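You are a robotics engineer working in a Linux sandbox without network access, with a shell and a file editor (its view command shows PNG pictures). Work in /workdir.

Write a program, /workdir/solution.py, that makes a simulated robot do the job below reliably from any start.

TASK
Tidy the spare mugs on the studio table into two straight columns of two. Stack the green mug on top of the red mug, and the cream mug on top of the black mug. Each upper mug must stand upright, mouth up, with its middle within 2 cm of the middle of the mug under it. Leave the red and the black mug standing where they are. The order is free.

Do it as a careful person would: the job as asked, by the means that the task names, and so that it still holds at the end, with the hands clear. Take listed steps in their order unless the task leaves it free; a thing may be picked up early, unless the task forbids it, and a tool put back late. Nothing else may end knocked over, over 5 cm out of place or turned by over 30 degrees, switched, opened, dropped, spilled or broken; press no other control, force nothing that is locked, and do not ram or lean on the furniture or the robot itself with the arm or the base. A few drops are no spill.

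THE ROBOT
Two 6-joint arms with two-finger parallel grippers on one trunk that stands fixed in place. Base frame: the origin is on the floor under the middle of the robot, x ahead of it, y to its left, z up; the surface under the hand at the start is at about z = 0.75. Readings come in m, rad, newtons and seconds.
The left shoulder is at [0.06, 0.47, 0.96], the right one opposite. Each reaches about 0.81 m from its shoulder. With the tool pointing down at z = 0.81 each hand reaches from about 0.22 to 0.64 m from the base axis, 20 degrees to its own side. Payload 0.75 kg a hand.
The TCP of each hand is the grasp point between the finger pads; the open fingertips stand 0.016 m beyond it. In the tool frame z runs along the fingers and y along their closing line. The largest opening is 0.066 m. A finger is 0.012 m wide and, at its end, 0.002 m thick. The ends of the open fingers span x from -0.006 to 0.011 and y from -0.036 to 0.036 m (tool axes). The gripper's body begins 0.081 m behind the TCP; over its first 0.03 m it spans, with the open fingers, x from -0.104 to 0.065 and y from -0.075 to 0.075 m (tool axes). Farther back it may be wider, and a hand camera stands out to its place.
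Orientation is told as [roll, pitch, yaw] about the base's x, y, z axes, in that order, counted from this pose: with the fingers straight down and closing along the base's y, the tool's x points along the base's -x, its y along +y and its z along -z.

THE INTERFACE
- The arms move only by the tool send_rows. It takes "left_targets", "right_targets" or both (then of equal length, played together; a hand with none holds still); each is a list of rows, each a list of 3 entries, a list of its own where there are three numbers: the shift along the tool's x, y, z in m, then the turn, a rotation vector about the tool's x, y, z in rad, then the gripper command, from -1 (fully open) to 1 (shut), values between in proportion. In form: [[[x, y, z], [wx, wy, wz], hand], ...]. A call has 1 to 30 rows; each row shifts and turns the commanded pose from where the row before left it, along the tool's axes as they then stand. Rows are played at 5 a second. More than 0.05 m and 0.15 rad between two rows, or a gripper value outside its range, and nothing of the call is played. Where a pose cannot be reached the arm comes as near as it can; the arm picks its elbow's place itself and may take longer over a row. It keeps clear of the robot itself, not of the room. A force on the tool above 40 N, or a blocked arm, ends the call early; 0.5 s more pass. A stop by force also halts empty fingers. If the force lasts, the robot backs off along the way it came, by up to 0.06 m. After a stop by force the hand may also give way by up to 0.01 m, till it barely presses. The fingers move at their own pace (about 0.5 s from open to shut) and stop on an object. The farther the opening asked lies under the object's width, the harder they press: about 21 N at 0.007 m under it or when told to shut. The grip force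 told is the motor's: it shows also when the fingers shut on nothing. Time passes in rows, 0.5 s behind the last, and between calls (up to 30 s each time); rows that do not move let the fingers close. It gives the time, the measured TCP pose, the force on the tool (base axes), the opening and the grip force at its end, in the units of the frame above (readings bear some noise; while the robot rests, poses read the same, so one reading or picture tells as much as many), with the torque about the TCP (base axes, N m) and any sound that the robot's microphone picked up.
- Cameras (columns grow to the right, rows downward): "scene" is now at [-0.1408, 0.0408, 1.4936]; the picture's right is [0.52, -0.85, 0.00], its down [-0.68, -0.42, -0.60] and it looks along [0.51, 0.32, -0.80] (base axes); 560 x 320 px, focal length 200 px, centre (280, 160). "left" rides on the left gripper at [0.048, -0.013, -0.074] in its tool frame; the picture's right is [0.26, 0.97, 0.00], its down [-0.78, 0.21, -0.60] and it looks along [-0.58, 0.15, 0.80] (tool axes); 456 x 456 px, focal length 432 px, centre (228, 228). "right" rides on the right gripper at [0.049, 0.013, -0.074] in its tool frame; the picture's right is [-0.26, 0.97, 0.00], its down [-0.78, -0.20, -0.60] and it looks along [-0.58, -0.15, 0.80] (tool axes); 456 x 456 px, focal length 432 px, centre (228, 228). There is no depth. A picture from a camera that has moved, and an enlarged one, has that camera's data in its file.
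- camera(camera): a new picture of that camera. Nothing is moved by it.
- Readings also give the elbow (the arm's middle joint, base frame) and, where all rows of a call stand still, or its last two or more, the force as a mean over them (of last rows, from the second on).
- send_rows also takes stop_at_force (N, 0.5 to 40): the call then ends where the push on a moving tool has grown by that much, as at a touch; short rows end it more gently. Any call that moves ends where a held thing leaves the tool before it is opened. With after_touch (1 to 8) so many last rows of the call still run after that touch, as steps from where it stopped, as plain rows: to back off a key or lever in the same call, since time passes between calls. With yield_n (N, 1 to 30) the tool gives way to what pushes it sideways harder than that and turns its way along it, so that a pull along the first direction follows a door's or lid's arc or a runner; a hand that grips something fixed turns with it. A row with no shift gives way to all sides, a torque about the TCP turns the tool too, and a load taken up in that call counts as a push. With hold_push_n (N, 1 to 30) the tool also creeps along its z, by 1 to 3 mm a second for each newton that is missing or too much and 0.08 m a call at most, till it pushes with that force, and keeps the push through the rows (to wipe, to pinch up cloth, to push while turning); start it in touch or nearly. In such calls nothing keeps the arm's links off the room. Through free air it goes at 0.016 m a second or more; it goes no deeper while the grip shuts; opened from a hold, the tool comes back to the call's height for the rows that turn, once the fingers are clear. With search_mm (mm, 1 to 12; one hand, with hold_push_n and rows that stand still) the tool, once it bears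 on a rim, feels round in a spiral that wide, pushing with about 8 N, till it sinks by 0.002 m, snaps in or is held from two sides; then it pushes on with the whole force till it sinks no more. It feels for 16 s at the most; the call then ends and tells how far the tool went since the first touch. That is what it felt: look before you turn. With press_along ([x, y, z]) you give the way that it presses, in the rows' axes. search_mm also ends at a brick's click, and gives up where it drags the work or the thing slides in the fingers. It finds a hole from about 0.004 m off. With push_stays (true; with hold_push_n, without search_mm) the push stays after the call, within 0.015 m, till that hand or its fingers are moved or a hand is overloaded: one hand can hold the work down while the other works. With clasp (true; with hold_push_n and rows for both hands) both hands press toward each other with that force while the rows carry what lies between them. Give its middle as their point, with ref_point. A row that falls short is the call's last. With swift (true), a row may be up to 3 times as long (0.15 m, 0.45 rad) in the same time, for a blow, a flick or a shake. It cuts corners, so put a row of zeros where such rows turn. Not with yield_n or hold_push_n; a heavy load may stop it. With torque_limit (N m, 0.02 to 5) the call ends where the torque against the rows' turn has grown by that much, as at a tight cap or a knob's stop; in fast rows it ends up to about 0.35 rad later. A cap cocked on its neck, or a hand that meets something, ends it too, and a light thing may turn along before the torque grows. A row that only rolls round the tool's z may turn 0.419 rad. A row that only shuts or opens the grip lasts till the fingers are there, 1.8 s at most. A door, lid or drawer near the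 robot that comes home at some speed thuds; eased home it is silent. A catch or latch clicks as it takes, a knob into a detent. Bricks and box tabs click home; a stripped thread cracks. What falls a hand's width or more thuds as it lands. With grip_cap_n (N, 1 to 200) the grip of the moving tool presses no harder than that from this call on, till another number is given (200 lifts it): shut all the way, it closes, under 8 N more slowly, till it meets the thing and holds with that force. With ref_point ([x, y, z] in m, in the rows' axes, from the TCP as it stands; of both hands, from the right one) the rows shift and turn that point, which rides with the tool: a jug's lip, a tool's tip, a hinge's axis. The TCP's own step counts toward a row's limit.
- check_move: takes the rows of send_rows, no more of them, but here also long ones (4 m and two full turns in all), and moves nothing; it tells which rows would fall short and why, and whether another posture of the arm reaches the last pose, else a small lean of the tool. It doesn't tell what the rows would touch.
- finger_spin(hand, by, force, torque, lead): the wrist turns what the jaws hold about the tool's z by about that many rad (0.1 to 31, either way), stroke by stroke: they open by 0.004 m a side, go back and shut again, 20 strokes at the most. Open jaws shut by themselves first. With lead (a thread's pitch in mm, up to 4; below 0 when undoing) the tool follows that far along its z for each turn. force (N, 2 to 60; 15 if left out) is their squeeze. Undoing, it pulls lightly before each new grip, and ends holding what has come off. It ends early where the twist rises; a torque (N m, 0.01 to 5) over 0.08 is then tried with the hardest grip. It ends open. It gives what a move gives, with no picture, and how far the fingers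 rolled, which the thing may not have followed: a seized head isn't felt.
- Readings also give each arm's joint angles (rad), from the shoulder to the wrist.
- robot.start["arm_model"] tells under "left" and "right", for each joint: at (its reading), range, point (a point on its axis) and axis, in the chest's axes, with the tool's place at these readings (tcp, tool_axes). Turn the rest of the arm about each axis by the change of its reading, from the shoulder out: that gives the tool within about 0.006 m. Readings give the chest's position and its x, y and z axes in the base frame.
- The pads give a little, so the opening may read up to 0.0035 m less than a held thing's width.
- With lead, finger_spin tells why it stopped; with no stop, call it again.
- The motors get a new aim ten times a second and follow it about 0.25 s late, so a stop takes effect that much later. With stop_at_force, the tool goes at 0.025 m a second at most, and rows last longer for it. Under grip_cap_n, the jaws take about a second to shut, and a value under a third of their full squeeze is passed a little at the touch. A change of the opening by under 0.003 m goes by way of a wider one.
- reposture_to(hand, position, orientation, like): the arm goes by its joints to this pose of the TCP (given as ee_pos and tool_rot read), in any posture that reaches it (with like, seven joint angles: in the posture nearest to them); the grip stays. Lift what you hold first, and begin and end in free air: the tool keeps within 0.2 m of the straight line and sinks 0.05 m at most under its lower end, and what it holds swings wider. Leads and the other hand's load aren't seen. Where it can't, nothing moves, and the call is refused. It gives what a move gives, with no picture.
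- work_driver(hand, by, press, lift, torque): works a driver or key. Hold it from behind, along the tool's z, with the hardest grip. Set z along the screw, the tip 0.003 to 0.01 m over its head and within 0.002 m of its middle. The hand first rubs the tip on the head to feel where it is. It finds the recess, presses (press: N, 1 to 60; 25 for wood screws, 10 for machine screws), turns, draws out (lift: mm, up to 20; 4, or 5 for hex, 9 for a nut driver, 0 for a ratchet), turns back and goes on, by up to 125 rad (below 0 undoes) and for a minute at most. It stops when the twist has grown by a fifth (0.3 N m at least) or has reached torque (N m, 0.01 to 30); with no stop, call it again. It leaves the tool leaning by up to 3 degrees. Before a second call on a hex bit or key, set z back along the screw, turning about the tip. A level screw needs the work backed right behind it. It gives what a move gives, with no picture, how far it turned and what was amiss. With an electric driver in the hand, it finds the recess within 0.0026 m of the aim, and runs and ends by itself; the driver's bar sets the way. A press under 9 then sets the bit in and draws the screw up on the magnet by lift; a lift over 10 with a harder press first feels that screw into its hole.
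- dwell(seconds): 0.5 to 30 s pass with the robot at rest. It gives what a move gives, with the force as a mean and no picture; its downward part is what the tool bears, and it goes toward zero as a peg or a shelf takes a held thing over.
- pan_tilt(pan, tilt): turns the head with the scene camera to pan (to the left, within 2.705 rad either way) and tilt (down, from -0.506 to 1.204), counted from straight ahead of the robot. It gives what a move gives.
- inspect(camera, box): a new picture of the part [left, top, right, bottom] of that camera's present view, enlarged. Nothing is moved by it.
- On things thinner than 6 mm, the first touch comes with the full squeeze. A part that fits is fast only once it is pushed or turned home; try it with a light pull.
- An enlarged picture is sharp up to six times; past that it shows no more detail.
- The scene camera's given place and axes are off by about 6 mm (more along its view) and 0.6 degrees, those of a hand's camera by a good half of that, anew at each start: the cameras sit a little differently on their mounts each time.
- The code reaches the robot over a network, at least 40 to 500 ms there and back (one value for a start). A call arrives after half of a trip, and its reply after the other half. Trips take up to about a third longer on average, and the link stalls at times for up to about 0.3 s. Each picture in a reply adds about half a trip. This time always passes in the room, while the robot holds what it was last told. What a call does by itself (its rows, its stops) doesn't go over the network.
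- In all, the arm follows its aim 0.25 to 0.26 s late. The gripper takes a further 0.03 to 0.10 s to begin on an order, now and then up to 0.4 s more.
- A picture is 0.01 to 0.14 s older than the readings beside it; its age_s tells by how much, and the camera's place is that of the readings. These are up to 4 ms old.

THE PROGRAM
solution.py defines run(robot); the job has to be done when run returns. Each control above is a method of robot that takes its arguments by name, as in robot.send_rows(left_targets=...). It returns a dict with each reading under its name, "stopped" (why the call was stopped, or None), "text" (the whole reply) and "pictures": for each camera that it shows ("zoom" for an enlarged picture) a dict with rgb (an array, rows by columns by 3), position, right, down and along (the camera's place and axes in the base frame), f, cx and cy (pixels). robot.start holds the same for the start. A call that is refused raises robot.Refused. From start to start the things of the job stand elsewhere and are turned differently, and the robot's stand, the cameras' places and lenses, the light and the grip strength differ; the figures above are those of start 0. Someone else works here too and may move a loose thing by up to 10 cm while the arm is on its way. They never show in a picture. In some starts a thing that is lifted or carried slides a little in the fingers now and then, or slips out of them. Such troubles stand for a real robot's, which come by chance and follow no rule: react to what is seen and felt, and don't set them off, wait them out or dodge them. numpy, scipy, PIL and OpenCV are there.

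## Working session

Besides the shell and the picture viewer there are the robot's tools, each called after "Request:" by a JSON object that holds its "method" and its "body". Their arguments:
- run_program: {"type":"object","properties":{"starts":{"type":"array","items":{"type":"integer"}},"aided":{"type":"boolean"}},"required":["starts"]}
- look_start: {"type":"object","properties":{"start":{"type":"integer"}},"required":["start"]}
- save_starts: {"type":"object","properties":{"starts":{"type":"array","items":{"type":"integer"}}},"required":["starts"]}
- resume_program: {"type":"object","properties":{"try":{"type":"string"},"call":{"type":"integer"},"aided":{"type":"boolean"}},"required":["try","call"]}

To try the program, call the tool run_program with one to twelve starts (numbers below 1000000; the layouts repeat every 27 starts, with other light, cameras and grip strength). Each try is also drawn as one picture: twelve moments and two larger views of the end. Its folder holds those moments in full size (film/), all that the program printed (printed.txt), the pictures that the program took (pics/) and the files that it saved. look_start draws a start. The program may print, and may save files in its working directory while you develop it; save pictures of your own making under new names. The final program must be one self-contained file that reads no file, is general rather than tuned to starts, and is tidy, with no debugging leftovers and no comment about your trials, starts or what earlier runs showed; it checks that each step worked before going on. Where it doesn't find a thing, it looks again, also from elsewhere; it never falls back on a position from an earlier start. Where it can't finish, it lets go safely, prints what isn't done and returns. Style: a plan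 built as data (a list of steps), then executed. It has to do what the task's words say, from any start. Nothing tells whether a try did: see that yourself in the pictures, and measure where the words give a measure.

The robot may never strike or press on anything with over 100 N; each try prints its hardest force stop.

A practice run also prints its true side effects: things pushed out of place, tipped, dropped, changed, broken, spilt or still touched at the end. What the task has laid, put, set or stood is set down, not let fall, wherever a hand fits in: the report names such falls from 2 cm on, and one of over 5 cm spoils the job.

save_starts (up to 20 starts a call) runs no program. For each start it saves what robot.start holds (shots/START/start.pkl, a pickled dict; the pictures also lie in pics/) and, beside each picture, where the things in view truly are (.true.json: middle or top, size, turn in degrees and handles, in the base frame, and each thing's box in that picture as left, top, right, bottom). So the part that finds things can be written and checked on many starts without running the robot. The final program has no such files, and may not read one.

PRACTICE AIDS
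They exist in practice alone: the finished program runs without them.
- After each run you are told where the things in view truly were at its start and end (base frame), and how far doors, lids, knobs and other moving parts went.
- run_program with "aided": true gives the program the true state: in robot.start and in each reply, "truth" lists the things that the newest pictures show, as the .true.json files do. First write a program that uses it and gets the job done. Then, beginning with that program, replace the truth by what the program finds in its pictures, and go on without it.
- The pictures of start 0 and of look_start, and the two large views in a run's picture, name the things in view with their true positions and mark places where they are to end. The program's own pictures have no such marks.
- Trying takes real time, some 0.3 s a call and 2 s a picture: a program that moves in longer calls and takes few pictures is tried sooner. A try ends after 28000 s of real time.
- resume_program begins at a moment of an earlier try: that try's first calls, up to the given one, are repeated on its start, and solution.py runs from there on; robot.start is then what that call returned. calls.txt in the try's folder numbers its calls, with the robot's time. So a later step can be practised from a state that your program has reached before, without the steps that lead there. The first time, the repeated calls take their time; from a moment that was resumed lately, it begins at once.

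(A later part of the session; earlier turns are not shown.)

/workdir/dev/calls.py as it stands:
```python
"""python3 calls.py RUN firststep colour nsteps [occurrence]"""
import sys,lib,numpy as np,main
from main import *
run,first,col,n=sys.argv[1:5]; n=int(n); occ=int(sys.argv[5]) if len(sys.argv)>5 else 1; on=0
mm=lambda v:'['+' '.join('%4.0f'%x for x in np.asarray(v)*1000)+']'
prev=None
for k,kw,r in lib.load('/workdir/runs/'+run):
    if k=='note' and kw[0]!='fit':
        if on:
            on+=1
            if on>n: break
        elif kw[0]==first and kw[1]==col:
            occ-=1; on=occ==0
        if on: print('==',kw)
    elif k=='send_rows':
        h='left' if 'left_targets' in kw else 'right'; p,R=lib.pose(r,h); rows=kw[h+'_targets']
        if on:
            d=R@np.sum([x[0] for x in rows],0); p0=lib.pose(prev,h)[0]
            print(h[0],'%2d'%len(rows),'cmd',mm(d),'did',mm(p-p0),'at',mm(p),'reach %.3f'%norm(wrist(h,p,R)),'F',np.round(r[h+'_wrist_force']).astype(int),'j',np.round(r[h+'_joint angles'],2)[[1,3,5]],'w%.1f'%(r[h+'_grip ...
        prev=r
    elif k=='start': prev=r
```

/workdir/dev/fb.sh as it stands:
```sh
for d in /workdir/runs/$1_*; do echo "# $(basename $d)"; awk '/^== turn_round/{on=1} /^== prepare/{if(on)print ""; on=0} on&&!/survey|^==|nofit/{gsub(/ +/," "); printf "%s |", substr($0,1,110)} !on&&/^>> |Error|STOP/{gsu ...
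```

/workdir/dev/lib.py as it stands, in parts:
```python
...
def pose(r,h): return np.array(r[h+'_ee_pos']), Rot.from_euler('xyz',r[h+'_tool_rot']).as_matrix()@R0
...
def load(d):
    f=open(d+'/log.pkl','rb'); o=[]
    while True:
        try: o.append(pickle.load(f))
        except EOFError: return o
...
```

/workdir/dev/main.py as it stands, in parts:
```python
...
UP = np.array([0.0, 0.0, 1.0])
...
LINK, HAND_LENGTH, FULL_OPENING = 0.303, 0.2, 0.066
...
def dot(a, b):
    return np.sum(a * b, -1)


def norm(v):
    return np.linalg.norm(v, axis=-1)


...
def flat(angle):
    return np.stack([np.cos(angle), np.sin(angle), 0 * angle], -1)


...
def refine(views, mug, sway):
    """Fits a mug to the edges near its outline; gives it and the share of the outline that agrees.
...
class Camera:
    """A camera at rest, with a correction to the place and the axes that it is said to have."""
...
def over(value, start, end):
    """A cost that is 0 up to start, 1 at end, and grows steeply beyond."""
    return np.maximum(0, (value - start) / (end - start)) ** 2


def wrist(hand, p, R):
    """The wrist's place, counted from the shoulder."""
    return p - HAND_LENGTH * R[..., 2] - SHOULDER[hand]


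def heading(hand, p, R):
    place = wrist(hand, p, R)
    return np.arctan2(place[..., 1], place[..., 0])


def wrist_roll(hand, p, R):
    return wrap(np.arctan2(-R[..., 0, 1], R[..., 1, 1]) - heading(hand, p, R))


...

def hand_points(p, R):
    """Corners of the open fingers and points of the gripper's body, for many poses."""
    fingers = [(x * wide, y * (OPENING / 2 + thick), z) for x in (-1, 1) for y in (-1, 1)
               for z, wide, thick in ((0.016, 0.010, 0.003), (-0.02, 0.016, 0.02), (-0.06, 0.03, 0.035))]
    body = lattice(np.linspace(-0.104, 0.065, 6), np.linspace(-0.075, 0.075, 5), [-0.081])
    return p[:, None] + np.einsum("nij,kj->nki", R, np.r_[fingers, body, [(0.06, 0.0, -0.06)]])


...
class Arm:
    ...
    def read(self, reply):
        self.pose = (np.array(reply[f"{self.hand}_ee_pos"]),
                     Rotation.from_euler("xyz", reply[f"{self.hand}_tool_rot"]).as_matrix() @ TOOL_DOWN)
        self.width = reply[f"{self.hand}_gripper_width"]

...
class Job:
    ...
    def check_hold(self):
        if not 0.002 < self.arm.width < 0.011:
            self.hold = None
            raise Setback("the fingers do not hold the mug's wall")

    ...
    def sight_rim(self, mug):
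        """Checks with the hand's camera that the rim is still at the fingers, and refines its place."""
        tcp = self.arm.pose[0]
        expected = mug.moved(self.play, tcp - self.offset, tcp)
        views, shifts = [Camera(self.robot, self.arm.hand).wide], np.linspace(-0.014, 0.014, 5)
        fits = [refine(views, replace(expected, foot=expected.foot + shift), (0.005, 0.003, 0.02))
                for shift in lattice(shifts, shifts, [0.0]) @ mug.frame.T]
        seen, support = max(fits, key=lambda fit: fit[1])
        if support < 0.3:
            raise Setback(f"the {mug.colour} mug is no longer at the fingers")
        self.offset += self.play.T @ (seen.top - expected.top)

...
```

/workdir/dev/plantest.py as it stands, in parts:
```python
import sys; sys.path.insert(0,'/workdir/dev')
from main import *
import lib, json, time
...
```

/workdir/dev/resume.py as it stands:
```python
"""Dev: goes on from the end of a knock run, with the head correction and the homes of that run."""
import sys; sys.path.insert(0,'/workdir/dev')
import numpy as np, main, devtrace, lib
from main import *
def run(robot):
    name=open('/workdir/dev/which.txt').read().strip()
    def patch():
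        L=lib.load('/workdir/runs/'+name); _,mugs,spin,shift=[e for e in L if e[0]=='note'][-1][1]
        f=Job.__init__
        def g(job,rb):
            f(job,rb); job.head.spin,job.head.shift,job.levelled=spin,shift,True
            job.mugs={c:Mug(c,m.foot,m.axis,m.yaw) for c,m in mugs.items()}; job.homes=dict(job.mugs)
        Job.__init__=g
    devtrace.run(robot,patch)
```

View /workdir/runs/023_start112/film.png

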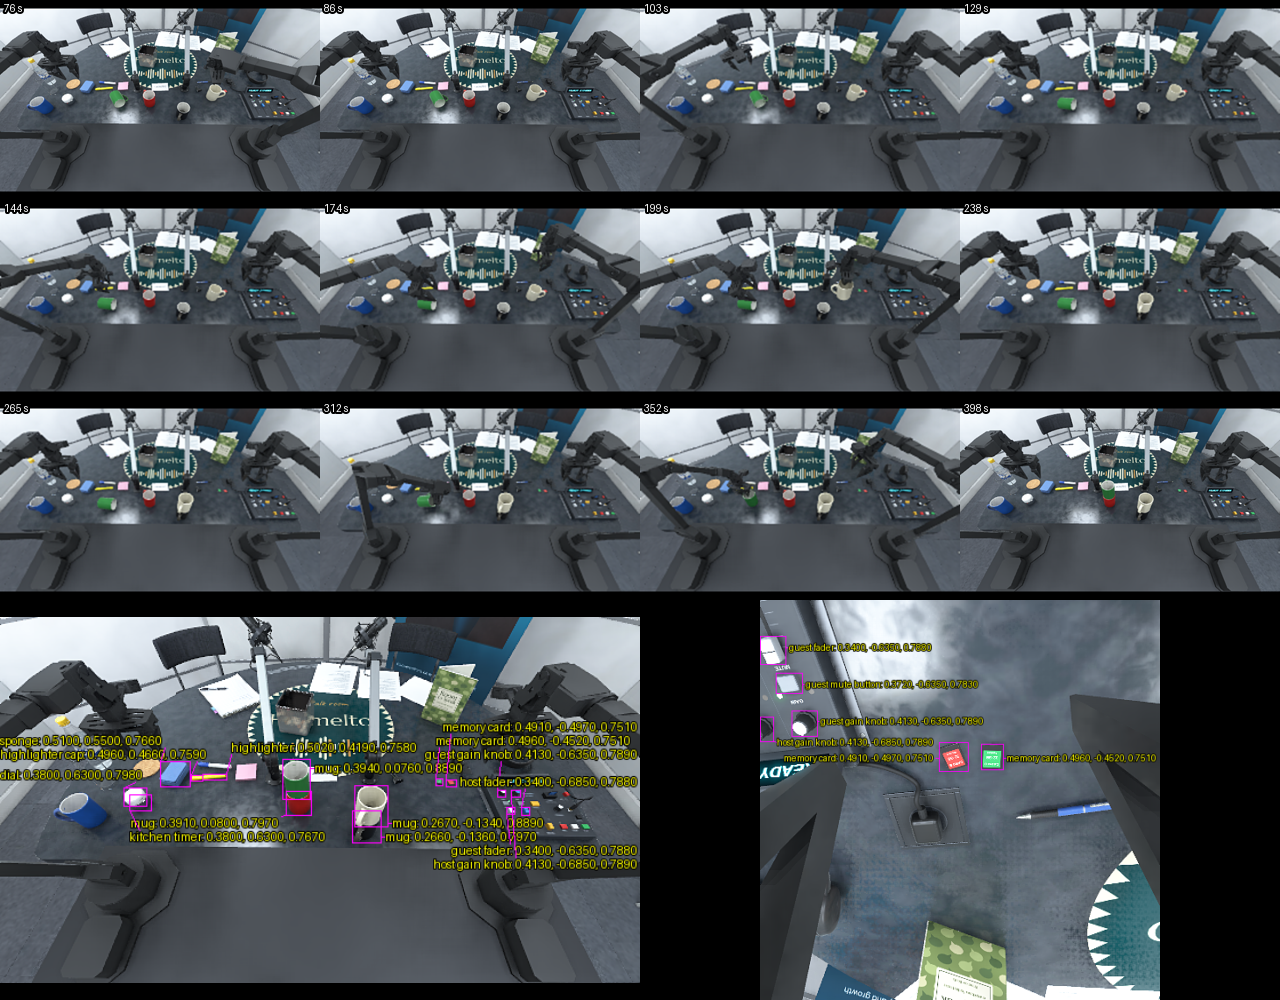

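```bash
cd /workdir/dev && python3 calls.py 023_start112 turn_round green 5 | cut -c1-170; python3 - <<'EOF'
import lib,numpy as np
from data import tile
from PIL import Image
L=lib.load('/workdir/runs/023_start112')
ims=[]
for i,(k,kw,r) in enumerate(L):
    if k=='send_rows' and 'out of reach' in r['text']:
        t=r['text']; j=t.index('out of reach'); print(t[max(0,j-300):j+400].replace('\n',' ')); print(r['left_joint angles'])
        for k2,kw2,r2 in L[i+1:i+3]:
            if k2=='camera': ims.append(r2['pictures']['left']['rgb'])
print(L[0][2]['arm_model']['left'] if 'arm_model' in L[0][2] else None)
Image.fromarray(np.concatenate(ims[:1]+ims[-1:],1)).save('/workdir/view/a.png')
EOF
```

```text
== ('turn_round', 'green', 'red')
l 27 cmd [ -73 -102  -31] did [ 107 -127  -23] at [ 427  313 1034] reach 0.483 F [-13   6  -6] j [0.13 1.49 1.51] w66.0 
l  6 cmd [   1    0  -95] did [   3   -1  -90] at [ 430  312  944] reach 0.440 F [ 2 -1  6] j [0.2  1.71 1.22] w66.0 
l 10 cmd [ -49   -1  -80] did [ -48   -1  -81] at [ 382  311  863] reach 0.371 F [2 1 6] j [0.19 2.02 0.91] w66.0 
l  7 cmd [  -4   -0  -29] did [  -4   -1  -30] at [ 378  311  833] reach 0.360 F [3 0 8] j [0.25 2.07 0.81] w66.0 
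l  1 cmd [   0   -0   -3] did [   1   -1   -1] at [ 379  310  832] reach 0.360 F [ 0 -1  9] j [0.25 2.07 0.8 ] w66.0 
l  1 cmd [   0   -0   -3] did [   1   -1   -1] at [ 380  309  831] reach 0.360 F [-2  0 11] j [0.25 2.07 0.79] w66.0 
l  1 cmd [   0   -0   -3] did [   1   -1   -1] at [ 381  308  830] reach 0.360 F [-2  0 14] j [0.26 2.07 0.78] w66.0 
l 11 cmd [ -40   40   -3] did [ -33   34   -1] at [ 348  342  829] reach 0.312 F [ 13 -10  14] j [0.14 2.26 0.69] w66.0 
l 15 cmd [   0    0    0] did [  -1    3    2] at [ 347  345  832] reach 0.310 F [ 5 -4 18] j [0.13 2.26 0.69] w66.0 
l  8 cmd [   1   -1   70] did [ -14    7   52] at [ 334  352  883] reach 0.325 F [ 0  0 -9] j [-0.    2.2   0.96] w66.0 
l  9 cmd [   1   -2  143] did [   0   -1  142] at [ 334  351 1025] reach 0.401 F [ 1 -2 -7] j [-0.18  1.89  1.45] w66.0 
l 15 cmd [ -63   55   31] did [ -12   88   32] at [ 321  439 1057] reach 0.399 F [ 2  0 -7] j [-0.31  1.9   1.56] w66.0 
== ('approach', 'green', 'red')
l 18 cmd [ 111  -52  -29] did [  33 -130  -25] at [ 354  309 1033] reach 0.431 F [-9  6 -4] j [-0.08  1.75  1.46] w66.0 
l  6 cmd [   2   -0  -94] did [   4   -2  -90] at [ 358  308  943] reach 0.383 F [ 1 -1  6] j [0.   1.97 1.15] w66.0 
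== ('grip', 'green', 'red')
l 14 cmd [  41    5 -139] did [  10  -46 -135] at [ 368  262  808] reach 0.421 F [-6 10  4] j [0.64 1.8  1.32] w39.8 
l  1 cmd [   0    0    0] did [   0   -0    0] at [ 368  262  808] reach 0.421 F [-6 10  4] j [0.64 1.8  1.32] w39.8 
l  8 cmd [ -24  -50   43] did [ -25  -45   31] at [ 343  216  839] reach 0.450 F [ 0  2 -8] j [0.64 1.66 1.5 ] w39.8 
l 11 cmd [   3   -5  177] did [  -0   -6  177] at [ 343  210 1017] reach 0.490 F [ 1 -1 -8] j [0.38 1.46 1.86] w39.8 
l 25 cmd [ 134  151  -17] did [ -25  226   42] at [ 318  436 1058] reach 0.395 F [-9  0 -7] j [-0.33  1.92  1.55] w66.0 
== ('prepare', 'cream', 'black')
l 21 cmd [-211  -88   -3] did [ -92 -228  -14] at [ 226  208 1044] reach 0.365 F [-4  8 -4] j [-0.36  2.04  1.18] w66.0 
== ('approach', 'cream', 'black')
r 20 cmd [ 137  -35  -31] did [ 123  103  -30] at [ 444 -339 1031] reach 0.489 F [-16  -7  -9] j [0.16 1.46 1.52] w65.8 
r  6 cmd [   0    0  -85] did [   3    2  -79] at [ 447 -338  951] reach 0.451 F [3 1 7] j [0.21 1.66 1.26] w65.8 
s: [0.3681, 0.2619, 0.8082] left_tool_rot: [-0.559, -0.726, 1.857] left_wrist_force: [-5.9, 9.5, 4.1] left_ft_torque: [-0.34, 0.1, -0.09] left_gripper_width: 0.0398 left_grip_force: 0.0 left_joint angles: [0.967, 0.641, 0.0, 1.803, -0.777, 1.319, 3.056] left_elbow: [0.1898, 0.282, 1.1621] left hand out of reach, approached as far as the arm can: row 13 (row 13: joint 6 at its end (1 is at the shoulder); short by 0.007 m and 0.035 rad) right_ee_pos: [0.3211, -0.4419, 1.0613] right_tool_rot: [0.0, 0.002, 0.003] right_wrist_force: [-0.7, 0.0, -0.7] right_ft_torque: [0.01, -0.02, 0.01] right_gripper_width: 0.0658 right_grip_force: 0.1 right_joint angles: [0.106, -0.318, 0.0, 1.895, 0.0, 1.566, 0
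[0.967, 0.641, 0.0, 1.803, -0.777, 1.319, 3.056]
s: [0.3674, 0.258, 0.8047] left_tool_rot: [-0.557, -0.731, 1.854] left_wrist_force: [-5.8, 10.2, 4.4] left_ft_torque: [-0.31, 0.07, -0.09] left_gripper_width: 0.0399 left_grip_force: 0.0 left_joint angles: [0.974, 0.658, 0.0, 1.787, -0.773, 1.325, 3.056] left_elbow: [0.1908, 0.28, 1.1604] left hand out of reach, approached as far as the arm can: row 13 (row 13: joint 6 at its end (1 is at the shoulder); short by 0.005 m and 0.035 rad) right_ee_pos: [0.3224, -0.4401, 1.0574] right_tool_rot: [-0.004, 0.012, 0.012] right_wrist_force: [5.7, 1.3, -1.3] right_ft_torque: [0.09, -0.18, 0.04] right_gripper_width: 0.066 right_grip_force: 0.0 right_joint angles: [0.115, -0.305, 0.0, 1.899, -0.002, 1.56
[0.974, 0.658, 0.0, 1.787, -0.773, 1.325, 3.056]
s: [0.3676, 0.2599, 0.8039] left_tool_rot: [-0.551, -0.723, 1.852] left_wrist_force: [-6.5, 10.0, 5.0] left_ft_torque: [-0.31, 0.13, -0.1] left_gripper_width: 0.0399 left_grip_force: 0.1 left_joint angles: [0.97, 0.653, 0.0, 1.798, -0.771, 1.311, 3.06] left_elbow: [0.1875, 0.2811, 1.1598] left hand out of reach, approached as far as the arm can: row 13 (row 13: joint 6 at its end (1 is at the shoulder); short by 0.007 m and 0.035 rad) right_ee_pos: [0.3218, -0.4408, 1.0584] right_tool_rot: [-0.003, 0.009, 0.008] right_wrist_force: [2.3, 0.5, -0.2] right_ft_torque: [0.04, 0.01, 0.01] right_gripper_width: 0.066 right_grip_force: 0.0 right_joint angles: [0.112, -0.309, 0.0, 1.899, -0.002, 1.562
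[0.97, 0.653, 0.0, 1.798, -0.771, 1.311, 3.06]
pos: [0.3661, 0.26, 0.8048] left_tool_rot: [-0.545, -0.724, 1.848] left_wrist_force: [-5.7, 9.8, 4.3] left_ft_torque: [-0.33, 0.1, -0.09] left_gripper_width: 0.0401 left_grip_force: 0.0 left_joint angles: [0.97, 0.649, 0.0, 1.798, -0.766, 1.316, 3.053] left_elbow: [0.1887, 0.2823, 1.1614] left hand out of reach, approached as far as the arm can: row 13 (row 13: joint 6 at its end (1 is at the shoulder); short by 0.007 m and 0.035 rad) right_ee_pos: [0.3214, -0.4411, 1.059] right_tool_rot: [-0.003, 0.007, 0.009] right_wrist_force: [0.8, -0.9, -0.6] right_ft_torque: [-0.01, -0.03, 0.01] right_gripper_width: 0.066 right_grip_force: 0.0 right_joint angles: [0.112, -0.312, 0.0, 1.899, -0.002, 1.5
[0.97, 0.649, 0.0, 1.798, -0.766, 1.316, 3.053]
{'at': [0.8964, 0.24365, 0.0, 1.3816, -0.00087, 1.52978, 0.89483], 'range': [[-3.05433, 3.05433], [-1.81514, 1.22173], [0.0, 0.0], [0.03491, 3.10669], [-3.05433, 3.05433], [-1.8326, 2.19911], [-3.05433, 3.05433]], 'point': [[0.06, 0.47, -0.0481], [0.06, 0.47, 0.0], [0.06, 0.47, 0.0], [0.1413, 0.3683, 0.2768], [0.266, 0.2123, 0.2659], [0.3283, 0.1343, 0.2604], [0.3275, 0.1355, 0.1557]], 'axis': [[0.0, 0.0, -1.0], [0.7811, 0.6244, 0.0], [0.0, 0.0, 0.0], [0.7811, 0.6244, 0.0], [-0.6235, 0.78, 0.0544], [0.7812, 0.6243, 0.0008], [0.0077, -0.011, 0.9999]], 'slides': [False, False, False, False, False, False, False], 'tcp': [0.3268, 0.1365, 0.0607], 'tool_axes': [[-1.0, 0.0009, 0.007], [0.001, 0.9999, 0.011], [-0.0069, 0.011, -0.9999]]}
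```

View /workdir/view/a.png

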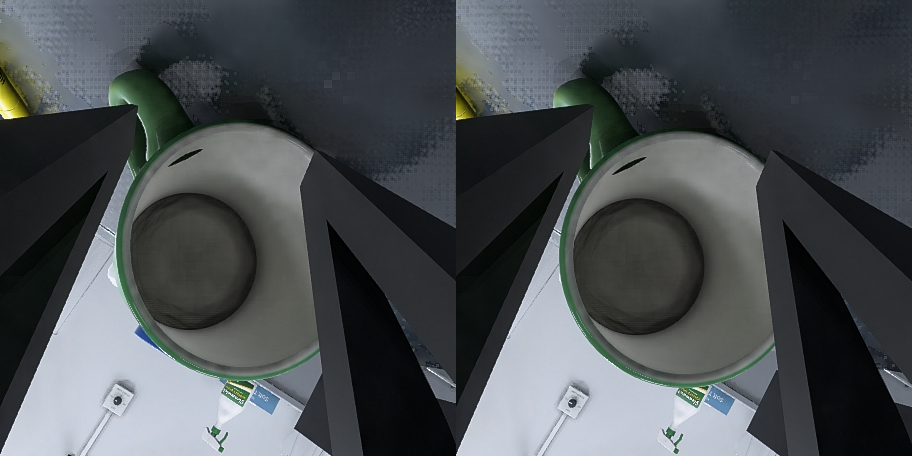

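```bash
cd /workdir/dev && cp main.py main_v5.py && python3 - <<'EOF'
s=open('main.py').read()
old=s[s.index('def wrist_roll('):s.index('def hand_points(')]
new='''def forearm(hand, p, R):
    place = wrist(hand, p, R)
    slope = np.arcsin(place[..., 2:] / norm(place)[..., None]) - np.arccos(np.minimum(norm(place) / (2 * LINK), 1))[..., None]
    return flat(heading(hand, p, R)) * np.cos(slope) + UP * np.sin(slope)


def wrist_roll(hand, p, R):
    hinge = np.cross(forearm(hand, p, R), R[..., 2])
    return np.arctan2(-dot(hinge, R[..., 0]), dot(hinge, R[..., 1]))


def strain(hand, p, R):
    """The cost of a pose near the end of the arm's reach or of its wrist's range."""
    reach, along = norm(wrist(hand, p, R)), forearm(hand, p, R)
    droop = dot(np.cross(along, R[..., 2]), flat(heading(hand, p, R) + np.pi / 2))
    return (over(reach, 0.54, 0.58) + over(reach, 0.585, 0.59) + over(reach, 0.24, 0.2) + over(droop, 0.2, 0)
            + over(np.arccos(dot(along, R[..., 2])), 1.9, 2.05) + over(abs(wrist_roll(hand, p, R)), 2.5, 2.7))


'''
new=new.replace('''    slope = np.arcsin(place[..., 2:] / norm(place)[..., None]) - np.arccos(np.minimum(norm(place) / (2 * LINK), 1))[..., None]
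''','''    reach = norm(place)[..., None]
    slope = np.arcsin(place[..., 2:] / reach) - np.arccos(np.minimum(reach / (2 * LINK), 1))
''')
s=s.replace(old,new)
s=s.replace("if not 0.002 < self.arm.width < 0.011:","if not 0.002 < self.arm.width < 0.015:")
s=s.replace('''        views, shifts = [Camera(self.robot, self.arm.hand).wide], np.linspace(-0.014, 0.014, 5)
        fits = [refine(views, replace(expected, foot=expected.foot + shift), (0.005, 0.003, 0.02))
''','''        steps, sway = (4, (0.006, 0.006, 0.05)) if mug.lying else (2, (0.005, 0.003, 0.02))
        views, shifts = [Camera(self.robot, self.arm.hand).wide], 0.007 * np.arange(-steps, steps + 1)
        fits = [refine(views, replace(expected, foot=expected.foot + shift), sway)
''')
open('main.py','w').write(s)
EOF
python3 - <<'EOF'
import lib,numpy as np,main,main_v5
E=[]
for run in ('023_start112','018_start103'):
  for k,kw,r in lib.load('/workdir/runs/'+run):
    if k=='send_rows':
        for h in ('left','right'):
            p,R=lib.pose(r,h); E.append((r[h+'_joint angles'][6],main.wrist_roll(h,p,R),main_v5.wrist_roll(h,p,R)))
E=np.array(E); print(abs(E[:,0]-E[:,1]).max(),abs(E[:,0]-E[:,2]).max())
EOF
cat plantest.py; python3 plantest.py > /tmp/new.txt; sed 's/import main\b/import main_v5 as main/; s/from main import/from main_v5 import/' plantest.py > /tmp/pt5.py; PYTHONPATH=. python3 /tmp/pt5.py > /tmp/old.txt; diff /tmp/old.txt /tmp/new.txt | head -40
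```

```text
4.962184548717218 4.965057269006019
import sys; sys.path.insert(0,'/workdir/dev')
from main import *
import lib, json, time
def layout(i):
    th=json.load(open(f'/workdir/shots/{i}/pics/000_scene.true.json'))['things']
    ms=[t for t in th if t['name']=='mug'][:4]
    return {c:Mug(c,lib.axis(t)*[1,1,0]+UP*.75,UP,np.radians(t['yaw'])) for c,t in zip(['green','red','cream','black'],ms)}
if __name__=='__main__':
  eye=np.array([-.13,0.0,1.49])
  for i in range(27):
    m=layout(i); out=[]
    for u,l,others in [('green','red',[m['cream'],m['black']]),('cream','black',[m['red'],replace(m['red'],foot=m['red'].seat)])]:
            g=choose_grasp(m[u],m[l],others,eye,[]); h=Hand(*g.on(Mug(u,m[l].seat+UP*HOVER,UP,m[l].yaw+g.twist)))
            f=OTHER[g.hand]; p,R=side_post(f,m[l],[h,*others],[m[u].foot,m[l].foot]); e=p+R@LENS[f][0]
            ed=outline(l,np.array([m[l].foot,m[l].seat+UP*HOVER]),UP,e,12)[0]; hid=np.any([b.hides(ed.reshape(-1,3),e) for b in [h,*others]],0).reshape(2,-1).mean(1)
            out.append('%s %3.1f ln%3d tw%3d r%.3f x%.2f h%.1f %.1f'%(g.hand[0],g.cost,np.round(np.degrees(np.arcsin(g.axes[2,0]))),np.round(np.degrees(g.twist)),norm(wrist(g.hand,h.p,h.R)),p[0],*hid))
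    print('%2d'%i,' | '.join(out))
0a1,27
>  0 l 1.1 ln  0 tw 20 r0.517 x0.31 h0.0 0.4 | r 1.3 ln  5 tw 10 r0.542 x0.39 h0.0 0.1
>  1 l 0.7 ln  0 tw  0 r0.446 x0.24 h0.0 0.1 | r 0.1 ln  0 tw  0 r0.475 x0.32 h0.0 0.1
>  2 l 0.1 ln  0 tw  0 r0.453 x0.32 h0.0 0.1 | r 0.6 ln  0 tw  0 r0.552 x0.37 h0.0 0.5
>  3 l 0.1 ln  0 tw  0 r0.430 x0.30 h0.0 0.1 | r 0.7 ln  0 tw-10 r0.543 x0.19 h0.2 0.1
>  4 l 1.1 ln  0 tw  0 r0.571 x0.31 h0.0 0.4 | r 0.3 ln  0 tw  0 r0.464 x0.22 h0.0 0.4
>  5 l 1.5 ln  0 tw 10 r0.502 x0.27 h0.0 0.4 | r 1.2 ln  0 tw 10 r0.498 x0.40 h0.0 0.1
>  6 l 0.6 ln  0 tw  0 r0.503 x0.37 h0.0 0.1 | r 0.1 ln  0 tw  0 r0.501 x0.23 h0.0 0.1
>  7 l 0.1 ln  0 tw  0 r0.391 x0.30 h0.0 0.1 | r 4.2 ln-15 tw 10 r0.577 x0.42 h0.0 0.1
>  8 l 0.7 ln  0 tw  0 r0.538 x0.40 h0.0 0.1 | r 1.8 ln  0 tw  0 r0.572 x0.37 h0.0 0.1
>  9 l 0.7 ln  0 tw  0 r0.496 x0.38 h0.0 0.1 | r 0.7 ln  0 tw  0 r0.474 x0.28 h0.0 0.3
> 10 l 0.7 ln  0 tw  0 r0.451 x0.27 h0.0 0.1 | r 0.7 ln  0 tw  0 r0.498 x0.34 h0.0 0.2
> 11 l 0.7 ln  0 tw  0 r0.474 x0.29 h0.0 0.1 | r 1.0 ln  0 tw  0 r0.450 x0.21 h0.0 0.1
> 12 l 0.1 ln  0 tw  0 r0.480 x0.29 h0.0 0.2 | r 0.8 ln  0 tw  0 r0.480 x0.40 h0.0 0.1
> 13 l 0.1 ln  0 tw  0 r0.442 x0.34 h0.0 0.1 | r 2.4 ln  0 tw  0 r0.466 x0.22 h0.2 0.1
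> 14 l 2.5 ln-15 tw 10 r0.563 x0.36 h0.2 0.1 | r 1.0 ln  0 tw-10 r0.484 x0.20 h0.1 0.2
> 15 l 0.1 ln  0 tw  0 r0.499 x0.28 h0.0 0.1 | r 0.1 ln  0 tw  0 r0.391 x0.41 h0.0 0.1
> 16 l 1.8 ln -5 tw 10 r0.572 x0.27 h0.0 0.3 | r 0.1 ln  0 tw  0 r0.494 x0.37 h0.0 0.2
> 17 l 0.3 ln  0 tw  0 r0.544 x0.31 h0.0 0.4 | r 1.2 ln -5 tw  0 r0.559 x0.38 h0.0 0.4
> 18 l 0.7 ln  0 tw-20 r0.499 x0.27 h0.0 0.1 | r 0.7 ln  0 tw  0 r0.506 x0.36 h0.0 0.4
> 19 l 0.7 ln  0 tw  0 r0.384 x0.31 h0.0 0.1 | r 2.0 ln  5 tw 10 r0.551 x0.39 h0.0 0.1
> 20 l 1.1 ln -5 tw 10 r0.553 x0.38 h0.0 0.2 | r 0.5 ln  0 tw  0 r0.432 x0.24 h0.0 0.2
> 21 l 1.8 ln-10 tw-10 r0.556 x0.39 h0.0 0.1 | r 0.7 ln  0 tw  0 r0.475 x0.27 h0.0 0.2
> 22 l 0.7 ln  0 tw  0 r0.538 x0.40 h0.0 0.1 | r 3.5 ln  5 tw-10 r0.571 x0.39 h0.1 0.1
> 23 l 0.4 ln  0 tw 10 r0.548 x0.28 h0.0 0.1 | r 0.1 ln  0 tw  0 r0.455 x0.38 h0.0 0.1
> 24 l 1.6 ln  0 tw-10 r0.487 x0.38 h0.1 0.1 | r 6.4 ln-15 tw 20 r0.574 x0.22 h0.0 0.1
> 25 l 0.3 ln  0 tw-10 r0.456 x0.33 h0.0 0.1 | r 1.6 ln  0 tw-20 r0.526 x0.26 h0.0 0.4
> 26 l 0.1 ln  0 tw  0 r0.533 x0.40 h0.0 0.4 | r 1.1 ln  0 tw  0 r0.454 x0.26 h0.1 0.1Traceback (most recent call last):
  File "/tmp/pt5.py", line 2, in <module>
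    from main_v5 import *
  File "/workdir/dev/main_v5.py", line 9, in <module>
    import cv2
ModuleNotFoundError: No module named 'cv2'
```

```bash
cd /workdir/dev && python3 - <<'EOF'
import lib,numpy as np,main,main_v5
E=[]
for run in ('023_start112','018_start103'):
  for k,kw,r in lib.load('/workdir/runs/'+run):
    if k=='send_rows':
        for h in ('left','right'):
            p,R=lib.pose(r,h); E.append((r[h+'_joint angles'][6],main.wrist_roll(h,p,R),main_v5.wrist_roll(h,p,R),h=='left'))
E=np.array(E); d=abs(E[:,0]-E[:,1]); print(np.percentile(d,[50,90,97,100])); print(E[d>0.1][::3][:12].round(2))
EOF
python3 /tmp/pt5.py > /tmp/old.txt; diff /tmp/old.txt /tmp/new.txt | head -40
```

```text
[0.092  2.9631 4.595  4.9622]
[[ 0.1  -0.1  -0.1   0.  ]
 [ 0.1  -0.1  -0.1   0.  ]
 [ 0.1  -0.1  -0.1   0.  ]
 [ 0.1  -0.1  -0.1   0.  ]
 [ 0.1  -0.1  -0.1   0.  ]
 [ 0.1  -0.1  -0.1   0.  ]
 [ 0.1  -0.1  -0.1   0.  ]
 [ 0.1  -0.1  -0.1   0.  ]
 [ 2.09 -2.09 -2.09  0.  ]
 [ 2.07 -2.07 -2.07  0.  ]
 [ 2.07 -2.07 -2.07  0.  ]
 [-1.59  1.59  1.56  0.  ]]
15c15
< 14 l 2.4 ln-15 tw 10 r0.563 x0.36 h0.2 0.1 | r 1.0 ln  0 tw-10 r0.484 x0.20 h0.1 0.2
---
> 14 l 2.5 ln-15 tw 10 r0.563 x0.36 h0.2 0.1 | r 1.0 ln  0 tw-10 r0.484 x0.20 h0.1 0.2
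```

```bash
cd /workdir/dev && python3 - <<'EOF'
import lib,numpy as np,main,main_v5
E=[]
for run in ('023_start112','018_start103'):
  for k,kw,r in lib.load('/workdir/runs/'+run):
    if k=='send_rows':
        for h in ('left','right'):
            p,R=lib.pose(r,h); E.append((r[h+'_joint angles'][6]*(1 if h=='left' else -1),main.wrist_roll(h,p,R),main_v5.wrist_roll(h,p,R)))
E=np.array(E); print(abs(E[:,0]-E[:,1]).max(),abs(E[:,0]-E[:,2]).max())
EOF
echo 020_start107 > which.txt
```

```text
0.0235976192703633 0.9006907189812869
```

Request:
{"method": "resume_program", "body": {"try": "020_start107", "call": 43, "aided": true}}

```text
start 107: the program ran to its end; ended at 456 s after 196 calls; force stops 0; side effects: none; picture: runs/024_start107/film.png
truly, at the start (base frame, m): mug middle [0.315, 0.259, 0.797], turned -90.0 degrees; mug middle [0.357, 0.106, 0.797], turned 33.0 degrees; mug middle [0.283, -0.328, 0.797], turned -90.0 degrees; mug middle [0.333, -0.096, 0.797], turned 4.0 degrees; host boom swivel middle [0.464, -0.137, 0.847], turned to -0.0 degrees (shut 0.0, open 40.0); guest boom swivel middle [0.454, 0.221, 0.847], turned to -0.0 degrees (shut 0.0, open 40.0); binder clip middle [0.46, -0.24, 0.758], turned -70.0 degrees; pen middle [0.53, -0.31, 0.755], turned -86.0 degrees; memory card middle [0.446, -0.402, 0.751], turned -98.0 degrees; index card middle [0.48, 0.05, 0.75], its own corners [[0.439, 0.111, 0.75], [0.445, -0.015, 0.75], [0.521, -0.011, 0.75], [0.515, 0.115, 0.75]], 100% lying open; host boom arm middle [0.716, -0.155, 0.939], turned to -0.0 degrees (shut 0.0, open 45.0); memory card middle [0.441, -0.447, 0.751], turned -78.0 degrees; sticky notes middle [0.48, 0.335, 0.755], turned -84.0 degrees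; guest boom arm middle [0.71, 0.266, 0.948], turned to -0.0 degrees (shut 0.0, open 45.0); recording console plug middle [0.533, -0.496, 0.755], turned -90.0 degrees; recording console cord middle [0.454, -0.534, 0.758]
truly, at the end (base frame, m): mug middle [0.358, 0.104, 0.889], turned 28.0 degrees; mug middle [0.357, 0.106, 0.797], turned 33.0 degrees; mug middle [0.333, -0.094, 0.889], turned 10.0 degrees; mug middle [0.333, -0.096, 0.797], turned 4.0 degrees; guest gain knob middle [0.363, -0.585, 0.789], turned to 135.0 degrees (shut 0.0, open 270.0); guest fader middle [0.29, -0.585, 0.788], slid to 0.06 (shut 0.0, open 0.06); guest mute button middle [0.322, -0.585, 0.783], slid to -0.0 (shut 0.0, open 0.002); highlighter middle [0.452, 0.469, 0.758], turned 8.0 degrees; guest boom swivel middle [0.454, 0.221, 0.847], turned to -0.0 degrees (shut 0.0, open 40.0); highlighter cap middle [0.446, 0.516, 0.759], turned 8.0 degrees; memory card middle [0.441, -0.447, 0.751], turned -78.0 degrees; memory card middle [0.446, -0.402, 0.751], turned -98.0 degrees; host gain knob middle [0.363, -0.635, 0.789], turned to 135.0 degrees (shut 0.0, open 270.0); host fader middle [0.29, -0.635, 0.788], slid to 0.06 (shut 0.0, open 0.06); host mute button middle [0.322, -0.635, 0.783], slid to -0.0 (shut 0.0, open 0.002); recording console cord middle [0.454, -0.534, 0.758]
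truly, parts that move: host boom swivel turns from 0 (shut) to 40 (open) degrees: -0 at the start, -0 to -0 on the way, -0 at the end; guest boom swivel turns from 0 (shut) to 40 (open) degrees: -0 at the start, -0 to -0 on the way, -0 at the end; host boom arm turns from 0 (shut) to 45 (open) degrees: -0 at the start, -0 to -0 on the way, -0 at the end; guest boom arm turns from 0 (shut) to 45 (open) degrees: -0 at the start, -0 to -0 on the way, -0 at the end; dial turns from 0 (shut) to 355 (open) degrees: 0 at the start, 0 to 0 on the way, 0 at the end; host gain knob turns from 0 (shut) to 270 (open) degrees: 135 at the start, 135 to 135 on the way, 135 at the end; music fader slides from 0 (shut) to 60 (open) mm: 0 at the start, 0 to 0 on the way, 0 at the end; guest fader slides from 0 (shut) to 60 (open) mm: 60 at the start, 60 to 60 on the way, 60 at the end
green on red: done
cream on black: done
```

```bash
cd /workdir && sh dev/fb.sh 024 | tr '|' '\n' | cut -c1-150
```

```text
# 024_start107
 lies [0.352 0.266 0.789] dir 19 handle [ 0.3 -0.9 -0.4] -> left cost 3.4 [-0.04 0.04] 60 
 lies [0.312 0.303 0.789] dir 94 handle [-0.1 -0. 1. ] -> left cost 3.4 [0. 0.] 0 
 offset [ -10.7 -4.3 -4.2] skew [-0. 1.] 
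 confirm 0.62 [ 2.5 1.3 -0.4] 
 confirm 0.66 [ -0.6 -4.3 -0.3] 
 w 0.0141 T mid[ -44.9 201.3 -107.5] tilt 89 
 w 0.0075 T mid[ -48.5 216.9 -85.5] tilt 11 
 w 0.0397 T mid[ -54.1 212.6 -91.5] tilt 0 

 lies [ 0.319 -0.314 0.788] dir 12 handle [-0.2 0.8 0.5] -> right cost 3.7 [0. 0.] -90 
 lies [ 0.325 -0.304 0.789] dir -88 handle [-0.9 -0. -0.3] -> right cost 1.4 [0. 0.] 0 
 offset [ -10.8 2.7 1.3] skew [-0. 1.9] 
 confirm 0.64 [ 2.7 -1.2 6.1] 
 confirm 0.41 [ -1.7 3.1 -1.5] 
 confirm 0.58 [ -0.4 -1.2 -0.4] 
 w 0.0093 T mid[ -4.5 -202.0 -107.5] tilt 89 
 w 0.0052 T mid[ -9.7 -226.7 -78.5] tilt 21 
 w 0.0401 T mid[ -17.5 -234.7 -91.5] tilt 0 

>> green on red: done 
>> cream on black: done 
```

```bash
cd /workdir && cat solution.py && ls runs | tail -4 && grep -n "def forearm\|0.015:\|steps, sway" dev/main.py; cd dev; python3 calls.py 024_start107 grip cream 3 | cut -c1-170
```

```text
import sys; sys.path.insert(0,'/workdir/dev')
from resume import run
022_start202
022_start203
023_start112
024_start107
455:def forearm(hand, p, R):
785:        if not 0.002 < self.arm.width < 0.015:
892:        steps, sway = (4, (0.006, 0.006, 0.05)) if mug.lying else (2, (0.005, 0.003, 0.02))
929:        if mug.lowest < above[2] - 0.015:
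== ('grip', 'cream', 'black')
r 19 cmd [ -63    8 -133] did [ -35  -52 -141] at [ 287 -395  808] reach 0.293 F [-10   4   5] j [0.43 2.33 1.17] w39.7 
r  9 cmd [  -5   50   -6] did [   1   48   -5] at [ 288 -347  803] reach 0.285 F [ 6 -2  5] j [0.44 2.36 1.1 ] w39.7 
r  1 cmd [  -8    5   -2] did [  -7    5   -3] at [ 281 -342  800] reach 0.278 F [ 7 -3  4] j [0.44 2.38 1.08] w39.8 
r  1 cmd [  -1    4    1] did [  -3    3   -0] at [ 278 -339  800] reach 0.276 F [ 8 -3  1] j [0.44 2.39 1.08] w39.7 
r  1 cmd [   0    0    0] did [   0    1    0] at [ 278 -338  800] reach 0.276 F [ 7 -3  0] j [0.44 2.4  1.08] w9.3 
== ('stand_up', 'cream', 'black')
r  9 cmd [  -0    0   50] did [  -4    0   44] at [ 274 -338  844] reach 0.271 F [ 10   0 -15] j [0.28 2.41 1.17] w5.2 
r 29 cmd [   8   34  -21] did [   4   42   16] at [ 278 -296  860] reach 0.397 F [ -9 -12  -1] j [0.39 1.91 1.49] w5.2 
r  8 cmd [   0   -0  -18] did [  -0    1  -12] at [ 278 -295  848] reach 0.398 F [-7 -4 13] j [0.42 1.91 1.47] w5.2 
== ('release', 'cream', 'black')
r  1 cmd [   0    0    0] did [   2   -0   -3] at [ 280 -295  845] reach 0.398 F [-6 -3  6] j [0.43 1.91 1.46] w40.0 
r  8 cmd [  16   41   54] did [  16   40   51] at [ 296 -255  896] reach 0.446 F [-10 -13  -1] j [0.44 1.68 1.68] w40.1 
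```

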